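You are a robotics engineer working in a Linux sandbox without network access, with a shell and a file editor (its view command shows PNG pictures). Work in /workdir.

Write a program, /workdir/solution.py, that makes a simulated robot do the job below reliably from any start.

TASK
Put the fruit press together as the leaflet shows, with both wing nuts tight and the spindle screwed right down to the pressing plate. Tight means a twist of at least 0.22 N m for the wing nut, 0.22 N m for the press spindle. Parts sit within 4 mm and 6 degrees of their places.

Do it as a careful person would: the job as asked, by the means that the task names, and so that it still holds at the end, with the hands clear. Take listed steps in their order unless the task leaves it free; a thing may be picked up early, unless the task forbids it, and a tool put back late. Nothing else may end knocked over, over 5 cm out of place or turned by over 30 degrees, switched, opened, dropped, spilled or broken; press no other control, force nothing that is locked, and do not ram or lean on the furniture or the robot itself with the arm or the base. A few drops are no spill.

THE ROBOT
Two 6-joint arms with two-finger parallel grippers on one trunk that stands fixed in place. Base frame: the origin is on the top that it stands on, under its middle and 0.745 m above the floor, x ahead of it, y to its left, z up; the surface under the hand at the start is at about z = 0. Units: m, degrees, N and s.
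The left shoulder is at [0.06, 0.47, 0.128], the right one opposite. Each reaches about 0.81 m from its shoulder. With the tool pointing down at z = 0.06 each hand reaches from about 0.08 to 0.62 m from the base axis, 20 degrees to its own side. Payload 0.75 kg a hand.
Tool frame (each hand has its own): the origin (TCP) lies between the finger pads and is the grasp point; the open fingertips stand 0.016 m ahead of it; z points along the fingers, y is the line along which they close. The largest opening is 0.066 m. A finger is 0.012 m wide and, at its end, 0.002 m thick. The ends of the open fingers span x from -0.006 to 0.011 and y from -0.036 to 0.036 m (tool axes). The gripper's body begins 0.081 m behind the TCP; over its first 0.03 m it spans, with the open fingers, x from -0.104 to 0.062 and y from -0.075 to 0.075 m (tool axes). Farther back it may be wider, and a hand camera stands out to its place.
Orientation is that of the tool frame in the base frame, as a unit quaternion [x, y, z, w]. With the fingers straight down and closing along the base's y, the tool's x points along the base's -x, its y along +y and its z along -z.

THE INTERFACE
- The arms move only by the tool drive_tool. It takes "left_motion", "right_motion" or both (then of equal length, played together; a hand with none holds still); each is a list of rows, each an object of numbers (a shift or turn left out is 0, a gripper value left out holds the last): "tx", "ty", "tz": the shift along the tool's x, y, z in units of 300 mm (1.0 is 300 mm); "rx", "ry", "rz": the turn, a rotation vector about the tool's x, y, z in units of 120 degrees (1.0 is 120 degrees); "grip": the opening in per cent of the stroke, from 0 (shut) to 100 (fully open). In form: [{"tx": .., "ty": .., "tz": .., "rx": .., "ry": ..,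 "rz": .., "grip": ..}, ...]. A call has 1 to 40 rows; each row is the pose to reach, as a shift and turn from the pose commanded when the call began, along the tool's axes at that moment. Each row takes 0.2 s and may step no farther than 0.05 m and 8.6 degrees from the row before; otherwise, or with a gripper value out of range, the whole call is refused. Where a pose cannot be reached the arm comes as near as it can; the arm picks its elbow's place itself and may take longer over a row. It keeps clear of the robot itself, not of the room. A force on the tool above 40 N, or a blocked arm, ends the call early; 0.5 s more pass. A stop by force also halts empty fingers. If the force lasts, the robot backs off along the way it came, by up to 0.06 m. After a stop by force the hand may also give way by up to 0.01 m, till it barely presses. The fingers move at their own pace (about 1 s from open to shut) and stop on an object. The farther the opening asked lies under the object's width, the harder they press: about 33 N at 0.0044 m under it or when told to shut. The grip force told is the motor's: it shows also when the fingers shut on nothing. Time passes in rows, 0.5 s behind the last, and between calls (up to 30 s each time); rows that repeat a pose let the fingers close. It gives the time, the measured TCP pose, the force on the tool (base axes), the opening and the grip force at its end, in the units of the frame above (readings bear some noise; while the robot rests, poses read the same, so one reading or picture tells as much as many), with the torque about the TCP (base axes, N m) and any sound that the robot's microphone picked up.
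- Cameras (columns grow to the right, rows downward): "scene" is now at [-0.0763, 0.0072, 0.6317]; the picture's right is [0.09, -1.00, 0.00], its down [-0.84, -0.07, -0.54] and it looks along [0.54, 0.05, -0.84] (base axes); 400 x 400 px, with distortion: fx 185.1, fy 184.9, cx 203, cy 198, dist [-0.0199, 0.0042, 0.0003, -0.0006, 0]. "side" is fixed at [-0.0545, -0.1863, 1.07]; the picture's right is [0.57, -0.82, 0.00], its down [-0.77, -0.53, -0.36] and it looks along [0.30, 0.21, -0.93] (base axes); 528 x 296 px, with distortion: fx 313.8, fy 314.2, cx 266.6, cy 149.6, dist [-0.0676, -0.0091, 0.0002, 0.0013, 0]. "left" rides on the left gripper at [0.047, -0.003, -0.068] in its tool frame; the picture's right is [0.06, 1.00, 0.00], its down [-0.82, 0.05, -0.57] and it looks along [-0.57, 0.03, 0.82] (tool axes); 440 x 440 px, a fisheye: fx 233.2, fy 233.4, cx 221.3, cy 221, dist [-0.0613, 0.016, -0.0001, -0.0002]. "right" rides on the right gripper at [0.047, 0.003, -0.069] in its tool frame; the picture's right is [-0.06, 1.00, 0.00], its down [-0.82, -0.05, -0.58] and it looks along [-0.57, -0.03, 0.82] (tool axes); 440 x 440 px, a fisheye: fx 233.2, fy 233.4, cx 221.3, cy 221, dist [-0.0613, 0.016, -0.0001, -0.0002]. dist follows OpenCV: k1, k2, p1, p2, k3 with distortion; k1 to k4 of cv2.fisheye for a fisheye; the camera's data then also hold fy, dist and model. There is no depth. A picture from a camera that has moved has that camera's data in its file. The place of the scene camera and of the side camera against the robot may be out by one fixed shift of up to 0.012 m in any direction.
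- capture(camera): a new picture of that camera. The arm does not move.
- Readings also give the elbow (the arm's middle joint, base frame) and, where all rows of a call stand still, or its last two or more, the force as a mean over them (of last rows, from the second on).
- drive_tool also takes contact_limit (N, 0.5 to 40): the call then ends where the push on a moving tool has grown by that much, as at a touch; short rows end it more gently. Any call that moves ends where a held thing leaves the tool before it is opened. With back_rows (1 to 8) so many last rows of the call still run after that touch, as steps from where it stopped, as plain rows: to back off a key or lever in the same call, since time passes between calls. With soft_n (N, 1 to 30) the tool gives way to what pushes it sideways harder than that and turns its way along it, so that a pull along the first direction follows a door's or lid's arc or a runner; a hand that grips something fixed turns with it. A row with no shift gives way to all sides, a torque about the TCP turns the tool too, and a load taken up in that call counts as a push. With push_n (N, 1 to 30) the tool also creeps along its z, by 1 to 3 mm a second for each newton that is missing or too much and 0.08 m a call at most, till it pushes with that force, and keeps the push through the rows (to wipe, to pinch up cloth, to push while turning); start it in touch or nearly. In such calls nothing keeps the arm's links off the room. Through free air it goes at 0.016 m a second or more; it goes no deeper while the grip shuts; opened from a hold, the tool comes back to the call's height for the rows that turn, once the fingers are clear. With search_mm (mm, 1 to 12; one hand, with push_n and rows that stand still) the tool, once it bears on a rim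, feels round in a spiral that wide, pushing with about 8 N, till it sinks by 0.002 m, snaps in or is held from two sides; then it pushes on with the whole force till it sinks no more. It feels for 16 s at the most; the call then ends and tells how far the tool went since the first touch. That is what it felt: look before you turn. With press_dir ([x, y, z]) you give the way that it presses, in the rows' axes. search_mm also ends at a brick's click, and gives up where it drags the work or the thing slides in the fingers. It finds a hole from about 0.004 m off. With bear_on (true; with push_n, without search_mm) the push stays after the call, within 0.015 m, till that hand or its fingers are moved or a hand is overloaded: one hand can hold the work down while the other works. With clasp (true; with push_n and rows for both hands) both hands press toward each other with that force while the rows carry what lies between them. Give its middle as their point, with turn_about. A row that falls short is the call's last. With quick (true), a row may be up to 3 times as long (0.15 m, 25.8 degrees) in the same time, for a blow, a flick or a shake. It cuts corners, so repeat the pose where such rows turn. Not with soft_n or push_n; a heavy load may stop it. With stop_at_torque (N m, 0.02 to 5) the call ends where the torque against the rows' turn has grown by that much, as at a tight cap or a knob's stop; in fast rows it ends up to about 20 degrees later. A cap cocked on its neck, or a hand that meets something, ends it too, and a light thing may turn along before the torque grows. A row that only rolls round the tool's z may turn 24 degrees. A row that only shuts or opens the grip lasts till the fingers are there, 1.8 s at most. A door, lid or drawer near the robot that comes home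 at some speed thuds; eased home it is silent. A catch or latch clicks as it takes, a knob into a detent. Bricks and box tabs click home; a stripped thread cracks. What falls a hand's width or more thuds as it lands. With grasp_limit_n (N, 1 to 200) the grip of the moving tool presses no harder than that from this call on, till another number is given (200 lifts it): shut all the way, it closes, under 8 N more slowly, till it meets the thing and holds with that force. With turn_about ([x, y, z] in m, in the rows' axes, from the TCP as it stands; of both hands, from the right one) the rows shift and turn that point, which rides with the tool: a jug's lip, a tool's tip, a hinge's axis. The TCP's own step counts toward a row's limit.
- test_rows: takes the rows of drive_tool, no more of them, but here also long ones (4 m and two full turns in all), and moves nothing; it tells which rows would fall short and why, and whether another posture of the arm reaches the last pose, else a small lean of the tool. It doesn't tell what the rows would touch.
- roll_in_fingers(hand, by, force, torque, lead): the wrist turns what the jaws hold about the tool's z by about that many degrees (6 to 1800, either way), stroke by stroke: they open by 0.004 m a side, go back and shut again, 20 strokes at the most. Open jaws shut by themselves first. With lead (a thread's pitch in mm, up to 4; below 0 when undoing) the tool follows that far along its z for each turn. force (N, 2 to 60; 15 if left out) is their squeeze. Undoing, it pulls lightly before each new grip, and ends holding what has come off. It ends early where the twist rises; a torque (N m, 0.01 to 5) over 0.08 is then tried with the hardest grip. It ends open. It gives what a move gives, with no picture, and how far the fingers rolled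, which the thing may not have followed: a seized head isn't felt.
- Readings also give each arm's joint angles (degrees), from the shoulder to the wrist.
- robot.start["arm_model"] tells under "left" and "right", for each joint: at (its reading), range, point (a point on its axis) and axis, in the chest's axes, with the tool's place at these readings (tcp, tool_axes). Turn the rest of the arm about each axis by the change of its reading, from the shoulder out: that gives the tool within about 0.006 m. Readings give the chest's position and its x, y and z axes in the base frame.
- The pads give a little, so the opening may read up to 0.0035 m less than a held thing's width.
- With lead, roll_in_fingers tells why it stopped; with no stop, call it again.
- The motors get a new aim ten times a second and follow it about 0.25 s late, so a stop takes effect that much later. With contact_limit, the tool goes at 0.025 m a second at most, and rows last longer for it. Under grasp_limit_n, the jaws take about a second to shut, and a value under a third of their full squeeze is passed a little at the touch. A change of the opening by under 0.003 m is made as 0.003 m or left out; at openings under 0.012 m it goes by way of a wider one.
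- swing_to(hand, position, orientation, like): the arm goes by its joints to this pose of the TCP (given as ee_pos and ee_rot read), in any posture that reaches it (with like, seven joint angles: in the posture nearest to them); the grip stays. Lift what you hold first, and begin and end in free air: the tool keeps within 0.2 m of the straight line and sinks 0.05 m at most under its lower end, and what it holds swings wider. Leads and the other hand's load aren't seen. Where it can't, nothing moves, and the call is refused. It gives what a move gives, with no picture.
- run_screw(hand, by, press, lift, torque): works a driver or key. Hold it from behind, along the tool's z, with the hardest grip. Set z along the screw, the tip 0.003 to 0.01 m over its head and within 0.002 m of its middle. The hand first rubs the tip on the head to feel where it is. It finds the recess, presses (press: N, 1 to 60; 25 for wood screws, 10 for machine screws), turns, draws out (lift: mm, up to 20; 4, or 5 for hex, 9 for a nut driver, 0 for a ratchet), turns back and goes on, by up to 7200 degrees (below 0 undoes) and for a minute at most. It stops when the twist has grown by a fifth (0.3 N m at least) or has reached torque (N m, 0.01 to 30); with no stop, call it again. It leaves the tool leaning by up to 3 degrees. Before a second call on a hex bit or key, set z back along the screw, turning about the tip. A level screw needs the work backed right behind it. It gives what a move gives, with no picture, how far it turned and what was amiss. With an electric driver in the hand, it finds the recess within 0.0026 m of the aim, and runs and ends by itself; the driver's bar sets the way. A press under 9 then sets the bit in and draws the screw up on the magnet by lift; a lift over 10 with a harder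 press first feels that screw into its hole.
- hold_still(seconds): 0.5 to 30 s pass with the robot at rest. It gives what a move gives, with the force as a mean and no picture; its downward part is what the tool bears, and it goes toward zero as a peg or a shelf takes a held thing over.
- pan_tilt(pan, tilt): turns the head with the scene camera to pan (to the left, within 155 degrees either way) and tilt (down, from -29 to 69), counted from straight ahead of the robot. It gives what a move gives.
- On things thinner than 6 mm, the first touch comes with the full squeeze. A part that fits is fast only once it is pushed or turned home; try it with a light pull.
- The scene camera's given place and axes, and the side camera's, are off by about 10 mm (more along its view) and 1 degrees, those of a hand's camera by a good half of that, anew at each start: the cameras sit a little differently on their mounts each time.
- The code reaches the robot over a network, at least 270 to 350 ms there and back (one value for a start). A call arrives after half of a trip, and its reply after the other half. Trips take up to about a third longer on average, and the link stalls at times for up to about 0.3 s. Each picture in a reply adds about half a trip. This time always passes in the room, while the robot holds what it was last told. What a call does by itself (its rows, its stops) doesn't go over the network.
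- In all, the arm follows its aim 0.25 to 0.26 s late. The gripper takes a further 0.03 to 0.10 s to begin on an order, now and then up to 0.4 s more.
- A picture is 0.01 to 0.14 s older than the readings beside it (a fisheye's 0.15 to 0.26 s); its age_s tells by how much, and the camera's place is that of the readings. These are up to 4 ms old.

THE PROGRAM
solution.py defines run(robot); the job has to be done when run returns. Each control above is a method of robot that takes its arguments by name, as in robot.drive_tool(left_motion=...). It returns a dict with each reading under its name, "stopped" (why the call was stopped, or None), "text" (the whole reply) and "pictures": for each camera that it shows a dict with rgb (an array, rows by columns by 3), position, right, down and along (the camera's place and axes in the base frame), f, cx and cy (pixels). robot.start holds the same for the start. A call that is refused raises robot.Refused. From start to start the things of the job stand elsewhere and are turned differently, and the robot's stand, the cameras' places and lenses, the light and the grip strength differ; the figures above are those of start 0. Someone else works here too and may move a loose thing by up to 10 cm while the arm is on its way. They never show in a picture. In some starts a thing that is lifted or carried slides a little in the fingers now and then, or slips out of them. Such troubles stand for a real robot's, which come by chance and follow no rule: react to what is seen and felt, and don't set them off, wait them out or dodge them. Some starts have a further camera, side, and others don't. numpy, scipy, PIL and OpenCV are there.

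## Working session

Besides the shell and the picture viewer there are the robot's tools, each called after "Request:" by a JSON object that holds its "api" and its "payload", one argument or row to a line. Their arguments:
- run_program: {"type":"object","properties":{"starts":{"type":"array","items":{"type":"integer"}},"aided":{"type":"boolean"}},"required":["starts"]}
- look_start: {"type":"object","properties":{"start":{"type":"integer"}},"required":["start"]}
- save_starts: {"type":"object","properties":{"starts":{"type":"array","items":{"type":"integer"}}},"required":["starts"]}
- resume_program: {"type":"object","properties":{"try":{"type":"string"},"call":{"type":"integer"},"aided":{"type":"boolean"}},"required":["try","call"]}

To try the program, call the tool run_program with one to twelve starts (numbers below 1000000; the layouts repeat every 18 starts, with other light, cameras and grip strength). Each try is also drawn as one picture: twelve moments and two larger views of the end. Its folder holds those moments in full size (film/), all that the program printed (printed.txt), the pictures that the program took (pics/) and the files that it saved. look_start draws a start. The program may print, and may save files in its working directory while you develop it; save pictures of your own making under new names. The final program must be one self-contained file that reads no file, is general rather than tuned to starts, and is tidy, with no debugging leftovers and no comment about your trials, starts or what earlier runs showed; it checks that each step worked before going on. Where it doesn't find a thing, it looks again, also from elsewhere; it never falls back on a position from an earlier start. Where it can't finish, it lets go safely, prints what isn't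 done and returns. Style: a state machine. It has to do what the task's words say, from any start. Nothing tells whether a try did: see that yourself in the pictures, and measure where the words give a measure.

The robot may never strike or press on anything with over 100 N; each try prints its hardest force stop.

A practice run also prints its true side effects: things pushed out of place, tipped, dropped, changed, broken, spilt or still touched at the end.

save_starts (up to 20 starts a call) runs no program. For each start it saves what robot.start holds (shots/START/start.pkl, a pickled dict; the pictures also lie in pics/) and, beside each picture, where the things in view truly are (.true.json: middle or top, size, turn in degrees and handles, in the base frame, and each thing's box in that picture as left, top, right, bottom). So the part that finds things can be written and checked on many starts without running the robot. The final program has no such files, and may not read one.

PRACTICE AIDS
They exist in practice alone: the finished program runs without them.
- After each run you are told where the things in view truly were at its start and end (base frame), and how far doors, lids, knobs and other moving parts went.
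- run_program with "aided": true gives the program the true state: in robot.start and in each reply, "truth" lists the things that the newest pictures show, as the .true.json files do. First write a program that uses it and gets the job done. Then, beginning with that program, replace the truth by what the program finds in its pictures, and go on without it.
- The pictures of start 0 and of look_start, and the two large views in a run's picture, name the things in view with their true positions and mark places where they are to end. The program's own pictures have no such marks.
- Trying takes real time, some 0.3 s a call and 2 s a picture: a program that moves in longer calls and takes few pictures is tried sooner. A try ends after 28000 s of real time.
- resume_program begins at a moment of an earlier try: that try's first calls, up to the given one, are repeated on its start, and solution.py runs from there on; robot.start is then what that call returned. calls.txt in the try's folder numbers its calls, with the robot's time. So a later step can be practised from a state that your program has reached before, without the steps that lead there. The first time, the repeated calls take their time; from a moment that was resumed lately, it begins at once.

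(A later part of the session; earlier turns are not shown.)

```bash
cd /workdir; ls; wc -l src/*.py dev/*.py tools/*.py; cat src/a_*.py src/b_parts.py
```

```text
dev
old
pics
runs
shots
solution.py
src
start0
tools
v
   179 src/a_geometry.py
    74 src/b_parts.py
   265 src/c_vision.py
    90 src/d_kin.py
   150 src/e_arm.py
   130 src/f_world.py
    53 src/g_survey.py
   135 src/h_hands.py
   105 src/j_job.py
    34 dev/devhead.py
    25 dev/e1.py
    51 dev/e2.py
    35 dev/e3.py
    15 dev/e4.py
    15 dev/e5.py
    14 dev/e6.py
    15 dev/e7.py
   165 dev/lib0.py
   114 dev/mesh0.py
    12 dev/nutlib.py
    25 dev/x1.py
    22 dev/x2.py
    61 tools/bfit.py
    15 tools/build.py
    32 tools/cal1.py
    35 tools/cal2.py
    32 tools/cal3.py
    25 tools/cal4.py
    10 tools/cal5.py
    24 tools/cal6.py
    16 tools/det1.py
    11 tools/det2.py
     9 tools/dry.py
    24 tools/env.py
    21 tools/fake.py
    40 tools/fing.py
    30 tools/geo.py
    30 tools/ikfit.py
    21 tools/mont.py
    24 tools/nut1.py
    38 tools/parts.py
    20 tools/parts2.py
    14 tools/parts3.py
     8 tools/parts4.py
    12 tools/plot.py
    10 tools/sh.py
    11 tools/show.py
    33 tools/shp.py
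     7 tools/t1.py
     9 tools/t2.py
     7 tools/t3.py
    10 tools/t4.py
    11 tools/t5.py
    13 tools/t6.py
    38 tools/truecam.py
     6 tools/up.py
  2430 total
import cv2
import numpy as np
from scipy.spatial.transform import Rotation

# ------------------------------------------------------------------ geometry
# Poses are 4 x 4 matrices; lengths are in metres and angles in degrees.

MM = 0.001
X, Y, Z = np.eye(3)
norm = np.linalg.norm


def unit(v):
    return np.asarray(v, float) / norm(v)


def pose(R=np.eye(3), p=(0, 0, 0)):
    T = np.eye(4)
    T[:3, :3], T[:3, 3] = R, p
    return T


def shift(p):
    return pose(p=p)


def turn(axis, deg=1.0):
    return pose(Rotation.from_rotvec(np.radians(deg) * np.asarray(axis, float)).as_matrix())


def nudge(v):
    """A small motion from millimetres and degrees."""
    return shift(v[:3] * MM) @ turn(v[3:6])


def inv(T):
    return pose(T[:3, :3].T, -T[:3, :3].T @ T[:3, 3])


def apply(T, P):
    return np.asarray(P, float) @ T[:3, :3].T + T[:3, 3]


def rotvec(T):
    return np.degrees(Rotation.from_matrix(T[:3, :3]).as_rotvec())


def gap(A, B):
    """Distance and angle between two poses."""
    return norm(A[:3, 3] - B[:3, 3]), norm(rotvec(inv(A) @ B))


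def blend(A, B, s):
    return pose((A @ turn(rotvec(inv(A) @ B), s))[:3, :3], A[:3, 3] + s * (B[:3, 3] - A[:3, 3]))


def about(p, T):
    """The motion T carried out about the point p."""
    return shift(p) @ T @ shift(-np.asarray(p))


def up(dz):
    return shift([0, 0, dz])


def heading(v):
    return np.degrees(np.arctan2(v[1], v[0]))


def angle(a, b):
    return np.degrees(np.arctan2(norm(np.cross(a, b)), np.dot(a, b)))


def wrap(deg, period=360):
    return (deg + period / 2) % period - period / 2


def placed(x, y, yaw=0.0, z=0.0):
    return shift([x, y, z]) @ turn(Z, yaw)


def level(T):
    """The pose T with its z axis set upright."""
    return placed(T[0, 3], T[1, 3], heading(T[:3, 0]), T[2, 3])


def circle(r, n=12):
    a = np.arange(n) * 2 * np.pi / n
    return r * np.c_[np.cos(a), np.sin(a)]


def rect(a, b):
    return np.array([[a, b], [-a, b], [-a, -b], [a, -b]]) / 2


def loft(rings):
    """A solid from (outline, height) rings that run outward, up and inward again."""
    return np.array([np.c_[outline, np.full(len(outline), z)] for outline, z in rings])


def lathe(profile, n=32):
    return loft([(circle(r, n), z) for r, z in profile])


def prism(outline, z0, z1):
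    outline = np.array(outline, float)
    middle = outline * 0 + outline.mean(0)
    return loft([(middle, z0), (outline, z0), (outline, z1), (middle, z1)])


def rod(r, z0, z1, n=24):
    return prism(circle(r, n), z0, z1)


def bore(r, z0, z1):
    """The two rims of a hole through another solid."""
    return lathe([(r, z0), (r + 1, z0 + 0.5), (r + 1, z1 - 0.5), (r, z1)], 20)


def pick(fields, keep):
    return {name: values[keep] for name, values in fields.items()}


class Shape:
    """A part's outline and faces, from (finish, solid) pairs in millimetres."""

    def __init__(self, solids):
        self.solids, edges, faces = solids, [], []
        for finish, grid in solids:
            a = grid * MM
            b, d = np.roll(a, -1, 1), np.roll(a, -1, 0)
            c = np.roll(b, -1, 0)
            n = np.cross(c - a, d - b)
            n /= norm(n, axis=-1, keepdims=True) + 1e-15
            for p, q, m in ((a, b, np.roll(n, 1, 0)), (d, a, np.roll(n, 1, 1))):
                edges.append([v.reshape(-1, 3) for v in (p, q, n, m)] + [np.full(n.size // 3, finish)])
            faces += [np.stack(corners, -2).reshape(-1, 3, 3) for corners in ((a, b, c), (a, c, d))]
        A, B, N1, N2, finish = map(np.concatenate, zip(*edges))
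        convex = np.sum(np.cross(N1, N2) * (B - A), 1) > 1e-9
        self.all = dict(A=A, B=B, N1=N1, N2=N2, finish=finish, index=np.arange(len(A)))
        self.lines = pick(self.all, convex)
        faces = np.concatenate(faces)
        normals = np.cross(faces[:, 1] - faces[:, 0], faces[:, 2] - faces[:, 0])
        real = norm(normals, axis=1) > 1e-12
        self.faces, self.normals = faces[real], normals[real]

    def depth(self, eye, P):
        """The share of the way from the eye to each point at which a face is first met."""
        faces = self.faces - eye
        height = np.sum(self.normals * faces[:, 0], 1)
        front = height < 0
        faces, height, normals, rays = faces[front], height[front], self.normals[front], P - eye
        hit = np.ones((len(rays), len(faces)), bool)
        for k in range(3):
            hit &= rays @ np.cross(faces[:, k], faces[:, (k + 1) % 3]).T <= 0
        i, j = np.nonzero(hit)
        share = np.full(len(rays), np.inf)
        np.minimum.at(share, i, height[j] / np.minimum(np.sum(rays[i] * normals[j], 1), -1e-20))
        return share

    def edges(self, eye, spacing):
        """Points on the edges that the eye sees, about `spacing` radians apart."""
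        E = dict(self.lines)
        E['front1'], E['front2'] = (np.sum((eye - E['A']) * E[n], 1) > 0 for n in ('N1', 'N2'))
        E['rim'] = E['front1'] != E['front2']
        E = pick(E, E['rim'] | (E['front1'] & (np.sum(E['N1'] * E['N2'], 1) < 0.6)))
        sight = eye - E['A']
        steps = norm(np.cross(E['B'] - E['A'], sight), axis=1) / np.sum(sight ** 2, 1) / spacing
        total = np.r_[0, np.cumsum(steps)]
        marks = np.arange(0.5, total[-1])
        k = np.searchsorted(total, marks) - 1
        E = pick(E, k)
        E['t'] = ((marks - total[k]) / steps[k])[:, None]
        E['P'] = E['A'] + E['t'] * (E['B'] - E['A'])
        E['D'] = (E['B'] - E['A']) / norm(E['B'] - E['A'], axis=1, keepdims=True)
        E['out'] = E['N1'] + E['N2']
        E = pick(E, self.depth(eye, E['P'] + 0.1 * MM * E['out']) > 0.998)
        E['free'] = E['rim'] & np.isinf(self.depth(eye, E['P'] + 0.5 * MM * E['out']))
        return E

# --------------------------------------------------------------------- parts
# Sizes in millimetres. Each part's origin is under its middle as it stands in the finished press.

SOCKET_RING, SOCKET_FLOOR, SOCKET_TOP = 60.5, 26.5, 43.0
POST, POST_TOP, STUD_TOP = 105.0, 150.0, 173.0
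STAVE_LENGTH, HOOP_HEIGHT, PLATE_HEIGHT, BEAM_HEIGHT, BLOCK_HEIGHT = 95.0, 14.0, 112.5, 12.0, 34.5


def base_solids():
    outer, inner = rect(17.9, 30.7), rect(10.7, 24.1)
    socket = loft([(outer, 21), (outer, SOCKET_TOP), (inner, SOCKET_TOP), (inner, 21)]) + [SOCKET_RING, 0, 0]
    solids = [('dish', lathe([(0, 13), (84.5, 13), (90, 40.2), (85.7, 40.2), (81, 22), (0, 22)], 60)),
              ('dish', apply(turn(Y, -90), rod(6.9, 84, 110, 12)) + [0, 0, 18.5])]
    solids += [('dish', apply(turn(Z, 30 * k), socket)) for k in range(12)]
    for y in (POST, -POST):
        solids += [('steel', rod(7.4, 21, POST_TOP, 16) + [0, y, 0]), ('steel', rod(4.1, POST_TOP - 1, STUD_TOP, 16) + [0, y, 0]),
                   ('dish', prism(rect(27.8, 35), 13, 22.5) + [0, y - 4 * np.sign(y), 0])]
    return solids


def nut_solids():
    wing = apply(turn(X, 90), prism([(8.5, 2.6), (18.9, 8.2), (20.9, 21.4), (13.1, 22.2), (7.6, 12.3)], -1.4, 1.4))
    return [('brass', rod(9, 0, 12.1, 20)), ('hole', bore(4.3, 0, 12.1)), ('brass', wing), ('brass', apply(turn(Z, 180), wing))]


def spindle_solids():
    handle = lathe([(0, -31.5), (5.9, -31.5), (7.4, -30), (7.4, 30), (5.9, 31.5), (0, 31.5)], 16)
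    return [('red', apply(turn(Y, 90), handle) + [0, 0, 76]), ('steel', rod(10.9, 66, 85, 20)),
            ('steel', lathe([(0, 0), (3.9, 0), (5.4, 2), (5.4, 67), (0, 67)], 16))]


def rack_solids():
    outer, inner = rect(36.2, 22), rect(28.8, 14)
    collar = loft([(outer, 11), (outer, 28), (inner, 28), (inner, 11)])
    return [('wood', prism(rect(249.5, 59.5), 0, 12))] + [('wood', collar + [x, 0, 0]) for x in range(-100, 101, 40)]


SHAPES = {
    'base': Shape(base_solids()),
    'rack': Shape(rack_solids()),
    'stave': Shape([('pale', prism(rect(23.6, 10.6), 0, STAVE_LENGTH))]),
    'hoop': Shape([('steel', lathe([(69.5, 1), (71.3, 1), (71.3, 14), (55.2, 14), (55.2, 13.5), (69.5, 13.5)], 60))]),
    'plate': Shape([('wood', rod(50.8, 0, 13.5, 40)), ('steel', lathe([(0, 13), (24, 13), (24, 15), (11, 23), (0, 23)], 24)),
                    ('steel', rod(11, 20, 112)), ('steel', rod(14.1, 111.5, PLATE_HEIGHT))]),
    'beam': Shape([('green', prism(rect(237, 29.4), 0, BEAM_HEIGHT))] +
                  [('hole', bore(r, 0, BEAM_HEIGHT) + [x, 0, 0]) for x, r in ((0, 6.4), (POST, 4.5), (-POST, 4.5))]),
    'nut': Shape(nut_solids()),
    'spindle': Shape(spindle_solids()),
    'block': Shape([('wood', prism(rect(59.3, 59.3), 0, BLOCK_HEIGHT)), ('hole', bore(7, 5, BLOCK_HEIGHT))]),
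}


def row(xs, *ys):
    return [(x, y) for x in xs for y in ys]


# How things look on the table: (colour, weight, height, points); a negative weight marks where the colour ends.
PROBES = {
    'base': [('green', 3, 40, circle(80, 24)), ('green', 1, 22, circle(25, 6)), ('green', -2, 38, circle(102, 10)[[0, 1, 2, 3, 4, 6, 7, 8, 9]]),
             ('green', 0.7, 20, [(-102, 0)] + row((-11, 11), -108, 108))],
    'rack': [('wood', 2, 12, row(range(-115, 116, 23), -23, 23)), ('wood', -2, 4, row(range(-115, 116, 46), -42, 42) + row((-136, 136), -20, 0, 20)),
             ('pale', 1, 100, row(range(-100, 101, 40), 0))],
    'hoop': [('steel', 2, 14, circle(63, 16)), ('steel', -1, 14, circle(44, 10)), ('steel', -1, 14, circle(83, 16))],
    'plate': [('steel', 1, 18, circle(16, 6)), ('wood', 2, 13, circle(39, 12)), ('wood', -1, 6, circle(64, 12)), ('steel', 0.5, 112, circle(6, 3))],
    'beam': [('green', 2, 12, row(range(-112, 113, 16), 0)), ('green', -1.5, 8, row(range(-105, 106, 30), -26, 26)), ('green', -0.5, 8, row((-130, 130), 0))],
    'block': [('wood', 2, 34, row((-22, 0, 22), -22, 22) + row((-22, 22), 0)), ('wood', -2, 17, circle(54, 12))],
    'pot': [('clay', 1, 25, circle(18, 6)), ('clay', 1, 70, circle(28, 8)), ('clay', -0.7, 20, circle(70, 12))],
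    'leaflet': [('steel', 2, 10, row((6,), *range(-200, 201, 40))), ('steel', -2, 0, row((-12,), *range(-200, 201, 40)))] +
               [('steel', weight, z, row((0.58 * z,), -y, y)) for z in (30, 90, 150) for weight, y in ((0.4, 206), (-0.4, 238))],
    'nut': [('brass', 2, 10, circle(5, 4)), ('brass', -1, 10, circle(32, 8))],
    'spindle': [('red', 2, 11, row((-25, -17, 17, 25), 38)), ('red', -1, 11, row((-44, 0, 44), 38) + row((-22, 22), 20, 56)),
                ('steel', 1, 9, row((0,), -30, -15, 0, 15, 38))],
}
```

```bash
cd /workdir; cat src/c_vision.py src/d_kin.py
```

```text
# -------------------------------------------------------------------- vision

# Colour directions that are higher on a finish than on the table, which is scaled to (1, 1, 1).
CUES = {'green': (-1, 1, 0), 'dish': (-1, 1, 0), 'brass': (0.5, 0.5, -1), 'red': (1, -1, 0)}
# Corners of the finger on the +y side at zero opening: near tip, far tip, ridge, pad root, near root.
FINGER = np.array([(9.2, 0.1, 16.4), (-0.7, -0.1, 15.2), (20.5, 28, -43), (-26.2, 6.9, -55), (19.3, 6.1, -40)]) * MM


def finger(side, opening):
    return (FINGER + [0, opening / 2, 0]) * [1, side, 1]


def sample(image, uv):
    uv = np.asarray(uv, np.float32)
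    flat = uv.reshape(-1, 2)
    padded = np.resize(flat, (len(flat) // 1024 + 1, 1024, 2))
    values = cv2.remap(image, padded, None, cv2.INTER_LINEAR)
    return values.reshape((-1,) + image.shape[2:])[:len(flat)].reshape(uv.shape[:-1] + image.shape[2:])


def ramp(value, low, high):
    return np.clip((value - low) / (high - low), 0, 1)


class View:
    """A picture with its camera's pose, its colours taken relative to the table's."""

    def __init__(self, picture, T=None):
        axes = np.c_[picture['right'], picture['down'], picture['along']]
        self.T = pose(Rotation.from_matrix(axes).as_matrix(), picture['position']) if T is None else T
        self.focal = np.array([picture['f'], picture.get('fy', picture['f'])])
        self.centre = np.array([picture['cx'], picture['cy']], float)
        self.k = np.array(picture.get('dist', np.zeros(5)), float)
        self.fisheye = picture.get('model') == 'fisheye'
        self.rgb = cv2.GaussianBlur(picture['rgb'].astype(np.float32), (0, 0), 0.6)
        v, u = np.indices(self.rgb.shape[:2])
        self.valid = np.float32(np.hypot(u - self.centre[0], v - self.centre[1]) < (230 if self.fisheye else 1e4))
        self.valid[[0, -1]] = self.valid[:, [0, -1]] = 0
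        self.balance()

    def balance(self):
        grid = np.stack(np.meshgrid(np.arange(0.05, 0.56, 0.006), np.arange(-0.5, 0.5, 0.006), [0]), -1).reshape(-1, 3)
        uv = self.see(grid)
        weight = sample(self.valid, uv) / np.sum((grid - self.T[:3, 3]) ** 2, 1)
        logs = np.log(sample(self.rgb, uv) + 3)
        tone = np.c_[logs[:, 0] - logs[:, 1], logs[:, 1] - logs[:, 2], logs[:, 1]]
        weight *= (tone[:, 0] > 0.05) & (tone[:, 1] > 0.14) & (tone[:, 2] > 3.4)
        order = np.argsort(tone, 0)
        middle = np.argmax(np.cumsum(weight[order], 0) >= weight.sum() / 2, 0)
        a, b, light = tone[order[middle, range(3)], range(3)] if weight.any() else (0.23, 0.32, 4.6)
        self.img = np.float32((self.rgb + 3) / np.exp([light + a, light, light - b]))
        logs = np.log(cv2.GaussianBlur(self.img, (0, 0), 0.6) + 0.02)
        self.red, self.yellow, self.light = logs[..., 0] - logs[..., 1], logs[..., 1] - logs[..., 2], logs[..., 1]

    def hide_fingers(self, mount, opening):
        t = np.linspace(0, 1, 12)[:, None]
        for side in (1, -1):
            near, far, ridge, root, _ = apply(inv(mount), finger(side, opening))
            top, inner = self.project(near + 0.85 * t * (ridge - near)), self.project(far + t * (root - far))
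            outer = self.centre[0] + 400 * side
            outline = np.int32(np.r_[top[::-1], inner, [[inner[-1, 0], 500], [outer, 500], [outer, top[-1, 1] - 25]]])
            cv2.fillPoly(self.valid, [outline], 0)
            cv2.polylines(self.valid, [outline], True, 0, 3)
        self.balance()

    def hide(self, P):
        """Leave out the part of the picture that these points span."""
        cv2.fillConvexPoly(self.valid, cv2.convexHull(np.int32(np.round(self.see(P)))), 0)

    def project(self, P):
        """Pixels of points in the camera's frame."""
        k = self.k
        if self.fisheye:
            r = np.hypot(P[..., 0], P[..., 1]) + 1e-12
            t = np.minimum(np.arctan2(r, P[..., 2]), 1.5)
            t = t * (1 + t ** 2 * (k[0] + t ** 2 * (k[1] + t ** 2 * (k[2] + t ** 2 * k[3]))))
            return P[..., :2] * (t / r)[..., None] * self.focal + self.centre
        x, y = (np.clip(P[..., i] / np.maximum(P[..., 2], 1e-6), -1.6, 1.6) for i in (0, 1))
        r2 = x * x + y * y
        g = 1 + r2 * (k[0] + r2 * (k[1] + r2 * k[4])) + 2 * k[2] * y + 2 * k[3] * x
        return np.stack([x * g + k[3] * r2, y * g + k[2] * r2], -1) * self.focal + self.centre

    def see(self, P):
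        return self.project(apply(inv(self.T), P))

    def across(self, T, E):
        """Pixels and outward pixel normals of the edge points E at the pose T in the camera's frame."""
        uv = self.project(apply(T, E['P']))
        along, out = (self.project(apply(T, E['P'] + 1e-5 * E[name])) - uv for name in ('D', 'out'))
        normal = along[:, ::-1] * [1, -1] / (norm(along, axis=1, keepdims=True) + 1e-12)
        return uv, normal * np.where(np.sum(normal * out, 1) < 0, -1, 1)[:, None]

    def steps(self, uv, normal, cue, reach):
        """Offsets and strengths of the colour steps along each normal, and which points are in view."""
        s = np.arange(-reach - 1.25, reach + 1.3, 0.5)
        line = uv[:, None] + s[:, None] * normal[:, None]
        side = (normal[:, ::-1] * [1, -1])[:, None]
        colour = sum(sample(self.img, line + k * side) for k in (-1, 0, 1)) / 3
        valid = sample(self.valid, line) > 0.99
        valid = valid[:, :-3] & valid[:, 3:]
        drop = (colour[:, :-3] - colour[:, 3:])
        step = np.where(cue.any(1)[:, None], np.einsum('nsc,nc->ns', drop, cue), norm(drop, axis=2) / 1.73)
        a, b, c = step[:, :-2], step[:, 1:-1], step[:, 2:]
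        peak = (b > a) & (b >= c) & (b > 0) & valid[:, :-2] & valid[:, 2:]
        offset = s[1:-4] + 0.75 + np.clip(0.25 * (a - c) / np.minimum(a - 2 * b + c, -1e-6), -0.5, 0.5)
        contrast = (b / ((colour[:, 1:-4] + colour[:, 4:-1]).mean(2) / 2 + 0.22)) ** 2
        strength = np.where(peak, contrast / (contrast + 0.07 ** 2), 0)
        best = np.argsort(-strength, 1)[:, :5]
        return np.take_along_axis(offset, best, 1), np.take_along_axis(strength, best, 1), valid[:, valid.shape[1] // 2]


def outline(shape, view, T, others=(), spacing=0.014):
    """The edge points of a shape at T in the camera's frame, each with its colour cue and weight."""
    E = shape.edges(inv(T)[:3, 3], spacing)
    for other, U in others:
        U = inv(U) @ view.T
        E = pick(E, other.depth(U[:3, 3], apply(U @ T, E['P'])) > 0.995)
    E['cue'], E['w'] = np.zeros((len(E['P']), 3)), np.where(E['rim'], 1.0, 0.5)
    for finish, cue in CUES.items():
        E['cue'][(E['finish'] == finish) & E['free']] = cue
    inside = (E['finish'] == 'dish') & ~E['free']
    top1, top2 = E['N1'][:, 2] > 0.9, E['N2'][:, 2] > 0.9
    E['cue'][inside], E['w'][inside] = Y, 0.5 * (top1 | top2)[inside]
    E['out'][inside] = np.where(top1[:, None], E['N2'], E['N1'])[inside]
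    E['w'][E['finish'] == 'none'] = 0
    return pick(E, E['w'] > 0)


def nearest_step(offset, strength, expected, width, floor):
    w = strength * np.exp(-0.5 * ((offset - expected[:, None]) / width) ** 2)
    total = w.sum(1)
    return (w * offset).sum(1) / (total + 1e-12), total / (total + floor)


def scout(J, offset, strength, weight, sigma):
    """The parameters that meet the most edges, sought by sampling over their whole spread."""
    rng, bins = np.random.default_rng(0), np.arange(-40, 40.1, 0.5)
    centres, spread = np.zeros((1, len(sigma))), 1.3 * np.asarray(sigma, float)
    for width, kept in ((1.8, 60), (1.3, 15), (0.9, 1)):
        table = (strength[..., None] * np.exp(-0.5 * ((offset[..., None] - bins) / width) ** 2)).max(1) * weight[:, None]
        x = np.r_[centres, np.repeat(centres, 1800 // len(centres), 0) + spread * rng.normal(size=(1800, len(sigma)))]
        met = table[np.arange(len(J)), np.clip(np.int32(2 * x @ J.T + 80.5), 0, 160)].sum(1) / weight.sum()
        centres, spread = x[np.argsort(0.004 * np.sum((x / sigma) ** 2, 1) - met)[:kept]], spread * 0.35
    return centres[0]


def adjust(terms, sigma, reaches, wide=False):
    """Find the parameters x (zero mean, spread sigma) that lay model edges on the pictures' edges.

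    A term is (view, pose in the camera's frame as a function of x, edges as a function of that pose).
    Returns x and, for each term, the share of its edges that is met and their number."""
    x = np.zeros(len(sigma))
    prior = np.diag(np.asarray(sigma, float) ** -2)
    for reach in reaches:
        rows, start = [], x
        for k, (view, where, edges) in enumerate(terms):
            T = where(x)
            E = edges(T)
            uv, normal = view.across(T, E)
            moved = [where(x + 1e-3 * e) for e in np.eye(len(x))]
            J = np.stack([np.sum((view.project(apply(U, E['P'])) - uv) * normal, 1) / 1e-3 for U in moved], 1)
            rows.append((J, *view.steps(uv, normal, E['cue'], reach), E['w'], np.full(len(uv), k)))
        J, offset, strength, seen, weight, term = map(np.concatenate, zip(*rows))
        if wide:
            x, wide = scout(J, offset, strength, weight * seen + 1e-9, sigma), False
            continue
        for width in (0.4 * reach,) * 4 + (0.28 * reach,) * 4:
            expected = J @ (x - start)
            found, trust = nearest_step(offset, strength, expected, width, 0.08)
            Jw = J.T * trust * weight / (1 + 0.4 * reach) ** 2
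            x = x + np.linalg.solve(Jw @ J + prior, Jw @ (found - expected) - prior @ x)
    met = nearest_step(offset, strength, J @ (x - start), 0.8, 0.3)[1]
    count = np.bincount(term, weight * seen, len(terms))
    return x, np.bincount(term, weight * met * seen, len(terms)) / np.maximum(count, 1), count


def fit(view, shape, T, sigma, reaches=(16, 3, 2), others=(), pivot=None, spacing=0.014):
    """Refine a shape's pose; sigma is its spread in mm and degrees, in the frame `pivot`."""
    pivot = shift(T[:3, 3]) if pivot is None else pivot
    moved = lambda x: pivot @ nudge(x) @ inv(pivot) @ T
    term = view, lambda x: inv(view.T) @ moved(x), lambda U: outline(shape, view, U, others, spacing)
    x, score, count = adjust([term], sigma, reaches, reaches[0] > 10)
    return moved(x), score[0] * min(count[0] / 25, 1)


def fit_mount(picture, mount, opening):
    """The hand camera's pose in the tool's frame, from the open fingers' edges."""
    rows = []
    for side in (1, -1):
        corner = finger(side, opening)
        for a, b, span, n, out, cue, w in ((0, 2, (0.03, 0.85), 40, (1, 0.3, 0.5), -1, 1), (0, 1, (0.15, 0.85), 10, (0, -1, 1), -1, 1.5),
                                           (1, 3, (0.03, 0.9), 50, (-0.3, -1, 0), -1, 1), (0, 4, (0.1, 0.9), 30, (1, -1, 0), 0, 0.5)):
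            line = corner[b] - corner[a]
            rows += [(corner[a] + t * line, unit(line), np.multiply(out, [1, side, 1]), [cue / 3] * 3, w) for t in np.linspace(*span, n)]
    E = dict(zip(('P', 'D', 'out', 'cue', 'w'), map(np.array, zip(*rows))))
    term = View(picture), lambda x: inv(mount @ nudge(x)), lambda T: E
    x, score, _ = adjust([term], [5, 5, 5, 0.5, 0.5, 0.5], (36, 22, 12, 6, 3, 2))
    return mount @ nudge(x), score[0]


def colour_map(view, colour):
    """How well each pixel matches a colour, from 0 to 1."""
    red, yellow, light = view.red, view.yellow, view.light
    if colour == 'green':
        return ramp(-red, 0.15, 0.3) * ramp(yellow - red, -0.05, 0.05)
    if colour == 'wood':
        return ramp(red, 0.02, 0.08) * ramp(-light, 0.1, 0.3) * ramp(-red, -0.32, -0.22)
    if colour == 'pale':
        return ramp(light, -0.1, 0.2) * ramp(yellow, -0.06, 0.0)
    if colour == 'steel':
        return ramp(-red - yellow, 0.05, 0.18) * ramp(red, -0.35, -0.25) * ramp(light, -0.6, -0.3)
    if colour == 'brass':
        return ramp(yellow, 0.08, 0.3) * ramp(red, -0.05, 0.03) * ramp(light, -1.1, -0.7)
    if colour == 'clay':
        return ramp(red, 0.12, 0.22)
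    return ramp(red, 0.15, 0.45)


def search(view, kind, centre, span, step, yaws=(0,), count=1, apart=0.03, keep=None):
    """The best places for a kind of thing around a centre: a list of (score, pose on the table)."""
    pad = int(max(norm(probe[3], axis=1).max() for probe in PROBES[kind]) * MM / step) + 2
    xs, ys = (c + step * np.arange(-int(s / step) - pad, int(s / step) + pad + 1) for c, s in zip(centre, span))
    grid = np.stack(np.meshgrid(xs, ys, [0.0], indexing='ij'), -1)[:, :, 0]
    layers = [(sample((2 * colour_map(view, colour) - 1) * view.valid, view.see(grid + z * MM * Z)), weight / len(points), np.array(points) * MM)
              for colour, weight, z, points in PROBES[kind]]
    grid = grid[pad:-pad, pad:-pad]
    scores = np.zeros((len(yaws),) + grid.shape[:2], np.float32)
    for score, yaw in zip(scores, yaws):
        for layer, weight, points in layers:
            for i, j in np.int32(np.round(points @ turn(Z, yaw)[:2, :2].T / step)) + pad:
                score += weight * layer[i:i + grid.shape[0], j:j + grid.shape[1]]
    best, found = scores.max(0) / sum(abs(probe[1]) for probe in PROBES[kind]), []
    if keep is not None:
        best[~keep(grid)] = -1
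    for _ in range(count):
        i, j = np.unravel_index(best.argmax(), best.shape)
        found.append((float(best[i, j]), placed(*grid[i, j, :2], yaws[scores[:, i, j].argmax()])))
        best[norm(grid - grid[i, j], axis=2) < apart] = -1
    return found


def match(view, shape, poses, reach=0.015):
    """Of these poses, each free to slide a little on the table, the one whose silhouette covers the shape's colours best."""
    solids = [(finish, grid.reshape(-1, 3) * MM) for finish, grid in shape.solids if finish != 'hole']
    middle = apply(poses[0], np.concatenate([P for _, P in solids]).mean(0))
    pixels = (view.see(middle + MM * np.array([X, Y])) - view.see(middle)).T / MM
    outlines = [[view.see(apply(T, P)) for _, P in solids] for T in poses]
    spread, slide = np.concatenate(sum(outlines, [])), int(min(reach * norm(pixels, 2), 40)) + 1
    corner = np.floor(spread.min(0)) - 4
    size = np.int32(np.minimum(spread.max(0) - corner + 5, 400))
    window = np.stack(np.meshgrid(*(c - slide + np.arange(n + 2 * slide) for c, n in zip(corner, size))), -1)
    maps = {finish: sample((2 * colour_map(view, finish) - 1) * view.valid, window) for finish, _ in solids}
    best = -1, None
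    for T, outline in zip(poses, outlines):
        masks = {finish: np.zeros(size[::-1], np.float32) for finish in maps}
        for (finish, _), uv in zip(solids, outline):
            for other, mask in masks.items():
                cv2.fillConvexPoly(mask, cv2.convexHull(np.int32(8 * (uv - corner))), float(other == finish), shift=3)
        templates = {finish: 2 * mask - cv2.dilate(mask, np.ones((5, 5))) for finish, mask in masks.items()}
        scores = sum(cv2.matchTemplate(maps[finish], template, cv2.TM_CCORR) for finish, template in templates.items())
        _, score, _, at = cv2.minMaxLoc(scores / (sum(abs(template).sum() for template in templates.values()) + 1))
        if score > best[0]:
            best = score, shift([*np.linalg.solve(pixels, np.array(at) - slide), 0]) @ T
    return best

# ---------------------------------------------------------------------- arms

UPPER_ARM, UPPER_ARM_SET, FOREARM, HAND = 0.30587, 11.23, 0.300, 0.1997
TOOL_AXES = np.array([[0, 0, 1.0], [0, 1, 0], [-1, 0, 0]])
LIMITS = np.array([[-150, -95, 14, -88, 12, -174], [150, 67, 170, 88, 123, 174]], float)
MOUNTS = {'left': shift([0.0467, -0.0029, -0.0671]) @ turn([-28.06, -26.44, 83.61]),
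          'right': shift([0.0470, 0.0028, -0.0690]) @ turn([-26.89, -28.52, 90.23])}


class Setback(Exception):
    """A step did not work out and has to be tried anew."""


def easy(q):
    """Whether each row of joint angles is a posture that the arm takes with ease."""
    return np.all((q > LIMITS[0]) & (q < LIMITS[1]), -1)


def spin(axis, deg):
    c, s = np.cos(np.radians(deg)), np.sin(np.radians(deg))
    i, j = (axis + 1) % 3, (axis + 2) % 3
    R = np.zeros(np.shape(deg) + (3, 3))
    R[..., axis, axis], R[..., i, i], R[..., j, j], R[..., j, i], R[..., i, j] = 1, c, c, s, -s
    return R


class Chain:
    """The kinematics of one arm; the left one mirrors the right."""

    def __init__(self, hand):
        self.sign = -1 if hand == 'left' else 1
        self.shoulder = np.array([0.06, -0.47 * self.sign, 0.128])

    def links(self, q):
        """Elbow, wrist and tool pose for one or many rows of joint angles."""
        q = np.moveaxis(np.asarray(q, float), -1, 0)
        R = spin(2, self.sign * q[0])
        elbow = self.shoulder + UPPER_ARM * (R @ spin(1, q[1] + UPPER_ARM_SET))[..., 2]
        R = R @ spin(1, q[1] + q[2] - 90)
        wrist = elbow + FOREARM * R[..., 0]
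        R = R @ spin(0, self.sign * q[3]) @ spin(1, q[4]) @ spin(0, self.sign * q[5])
        T = np.zeros(q.shape[1:] + (4, 4))
        T[..., :3, :3], T[..., :3, 3], T[..., 3, 3] = R @ TOOL_AXES, wrist + HAND * R[..., 0], 1
        return elbow, wrist, T

    def tool(self, q):
        return self.links(q)[2]

    def joints(self, T):
        """Joint angles for one or many tool poses; not numbers beyond the arm's length."""
        atan = lambda y, x: np.degrees(np.arctan2(y, x))
        acos = lambda c: np.degrees(np.arccos(np.where(abs(c) <= 1 + 1e-9, np.clip(c, -1, 1), np.nan)))
        x, y, z = np.moveaxis(T[..., :3, 3] - HAND * T[..., :3, 2] - self.shoulder, -1, 0)
        d = np.sqrt(x * x + y * y + z * z)
        bend = acos((d * d - UPPER_ARM ** 2 - FOREARM ** 2) / (2 * UPPER_ARM * FOREARM))
        lean = acos(z / d) - acos((UPPER_ARM ** 2 + d * d - FOREARM ** 2) / (2 * UPPER_ARM * d))
        W = spin(1, 90 - lean - bend) @ spin(2, -atan(y, x)) @ T[..., :3, :3] @ TOOL_AXES.T
        flip = np.where(W[..., 2, 0] > 0, -1, 1)
        roll, twist = atan(flip * W[..., 1, 0], -flip * W[..., 2, 0]), atan(flip * W[..., 0, 1], flip * W[..., 0, 2])
        q = np.stack([atan(y, x), lean - UPPER_ARM_SET, bend + UPPER_ARM_SET, roll, flip * acos(W[..., 0, 0]), twist], -1)
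        return q * [self.sign, 1, 1, self.sign, 1, self.sign]

    def slack(self, q):
        """How far each joint sags under the arm's weight, and half the dead band that its friction gives it."""
        elbow, wrist, T = self.links(q + 1e-3 * np.eye(7, 6))
        heights = np.array([elbow[:, 2], wrist[:, 2], T[:, 2, 3] - wrist[:, 2]])
        upper, fore, hand = np.degrees(heights[:, :6] - heights[:, 6:]) / 1e-3
        sag = [0, 0.73, 0, 0, 0, 0] * upper + [0, 2.17, 1.75, 0, 0, 0] * fore + [0, 0.96, 0, 3.25, 1.92, 0] * hand
        return sag, [0.33, 0.13, 0.43, 0.08, 0.09, 0.29] + [0, 1.11, 0, 0, 0, 0] * abs(fore) + [0, 0, 0, 0.8, 0.8, 0] * abs(hand)

    def jacobian(self, q, point=(0, 0, 0)):
        """Metres of a tool point and degrees of turn, in base axes, for each degree of each joint."""
        T = self.tool(q)
        moved = self.tool(q + 1e-3 * np.eye(6))
        return np.array([np.r_[apply(U, point) - apply(T, point), rotvec(U @ inv(T))] for U in moved]).T / 1e-3


def read_pose(reply, hand):
    return pose(Rotation.from_quat(reply[hand + '_ee_rot']).as_matrix(), reply[hand + '_ee_pos'])


def read_joints(reply, hand, chain):
    """The motors' angles, made finer by the pose that is read beside them."""
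    q = np.delete(np.array(reply[hand + '_joint angles'], float), 2)
    T = read_pose(reply, hand)
    miss = np.r_[T[:3, 3] - chain.tool(q)[:3, 3], rotvec(T @ inv(chain.tool(q)))]
    weight = np.array([1 / 6e-5] * 3 + [1 / 0.04] * 3)
    J = chain.jacobian(q) * weight[:, None]
    return q + np.linalg.solve(J.T @ J + np.eye(6) / 0.03 ** 2, J.T @ (miss * weight))
```

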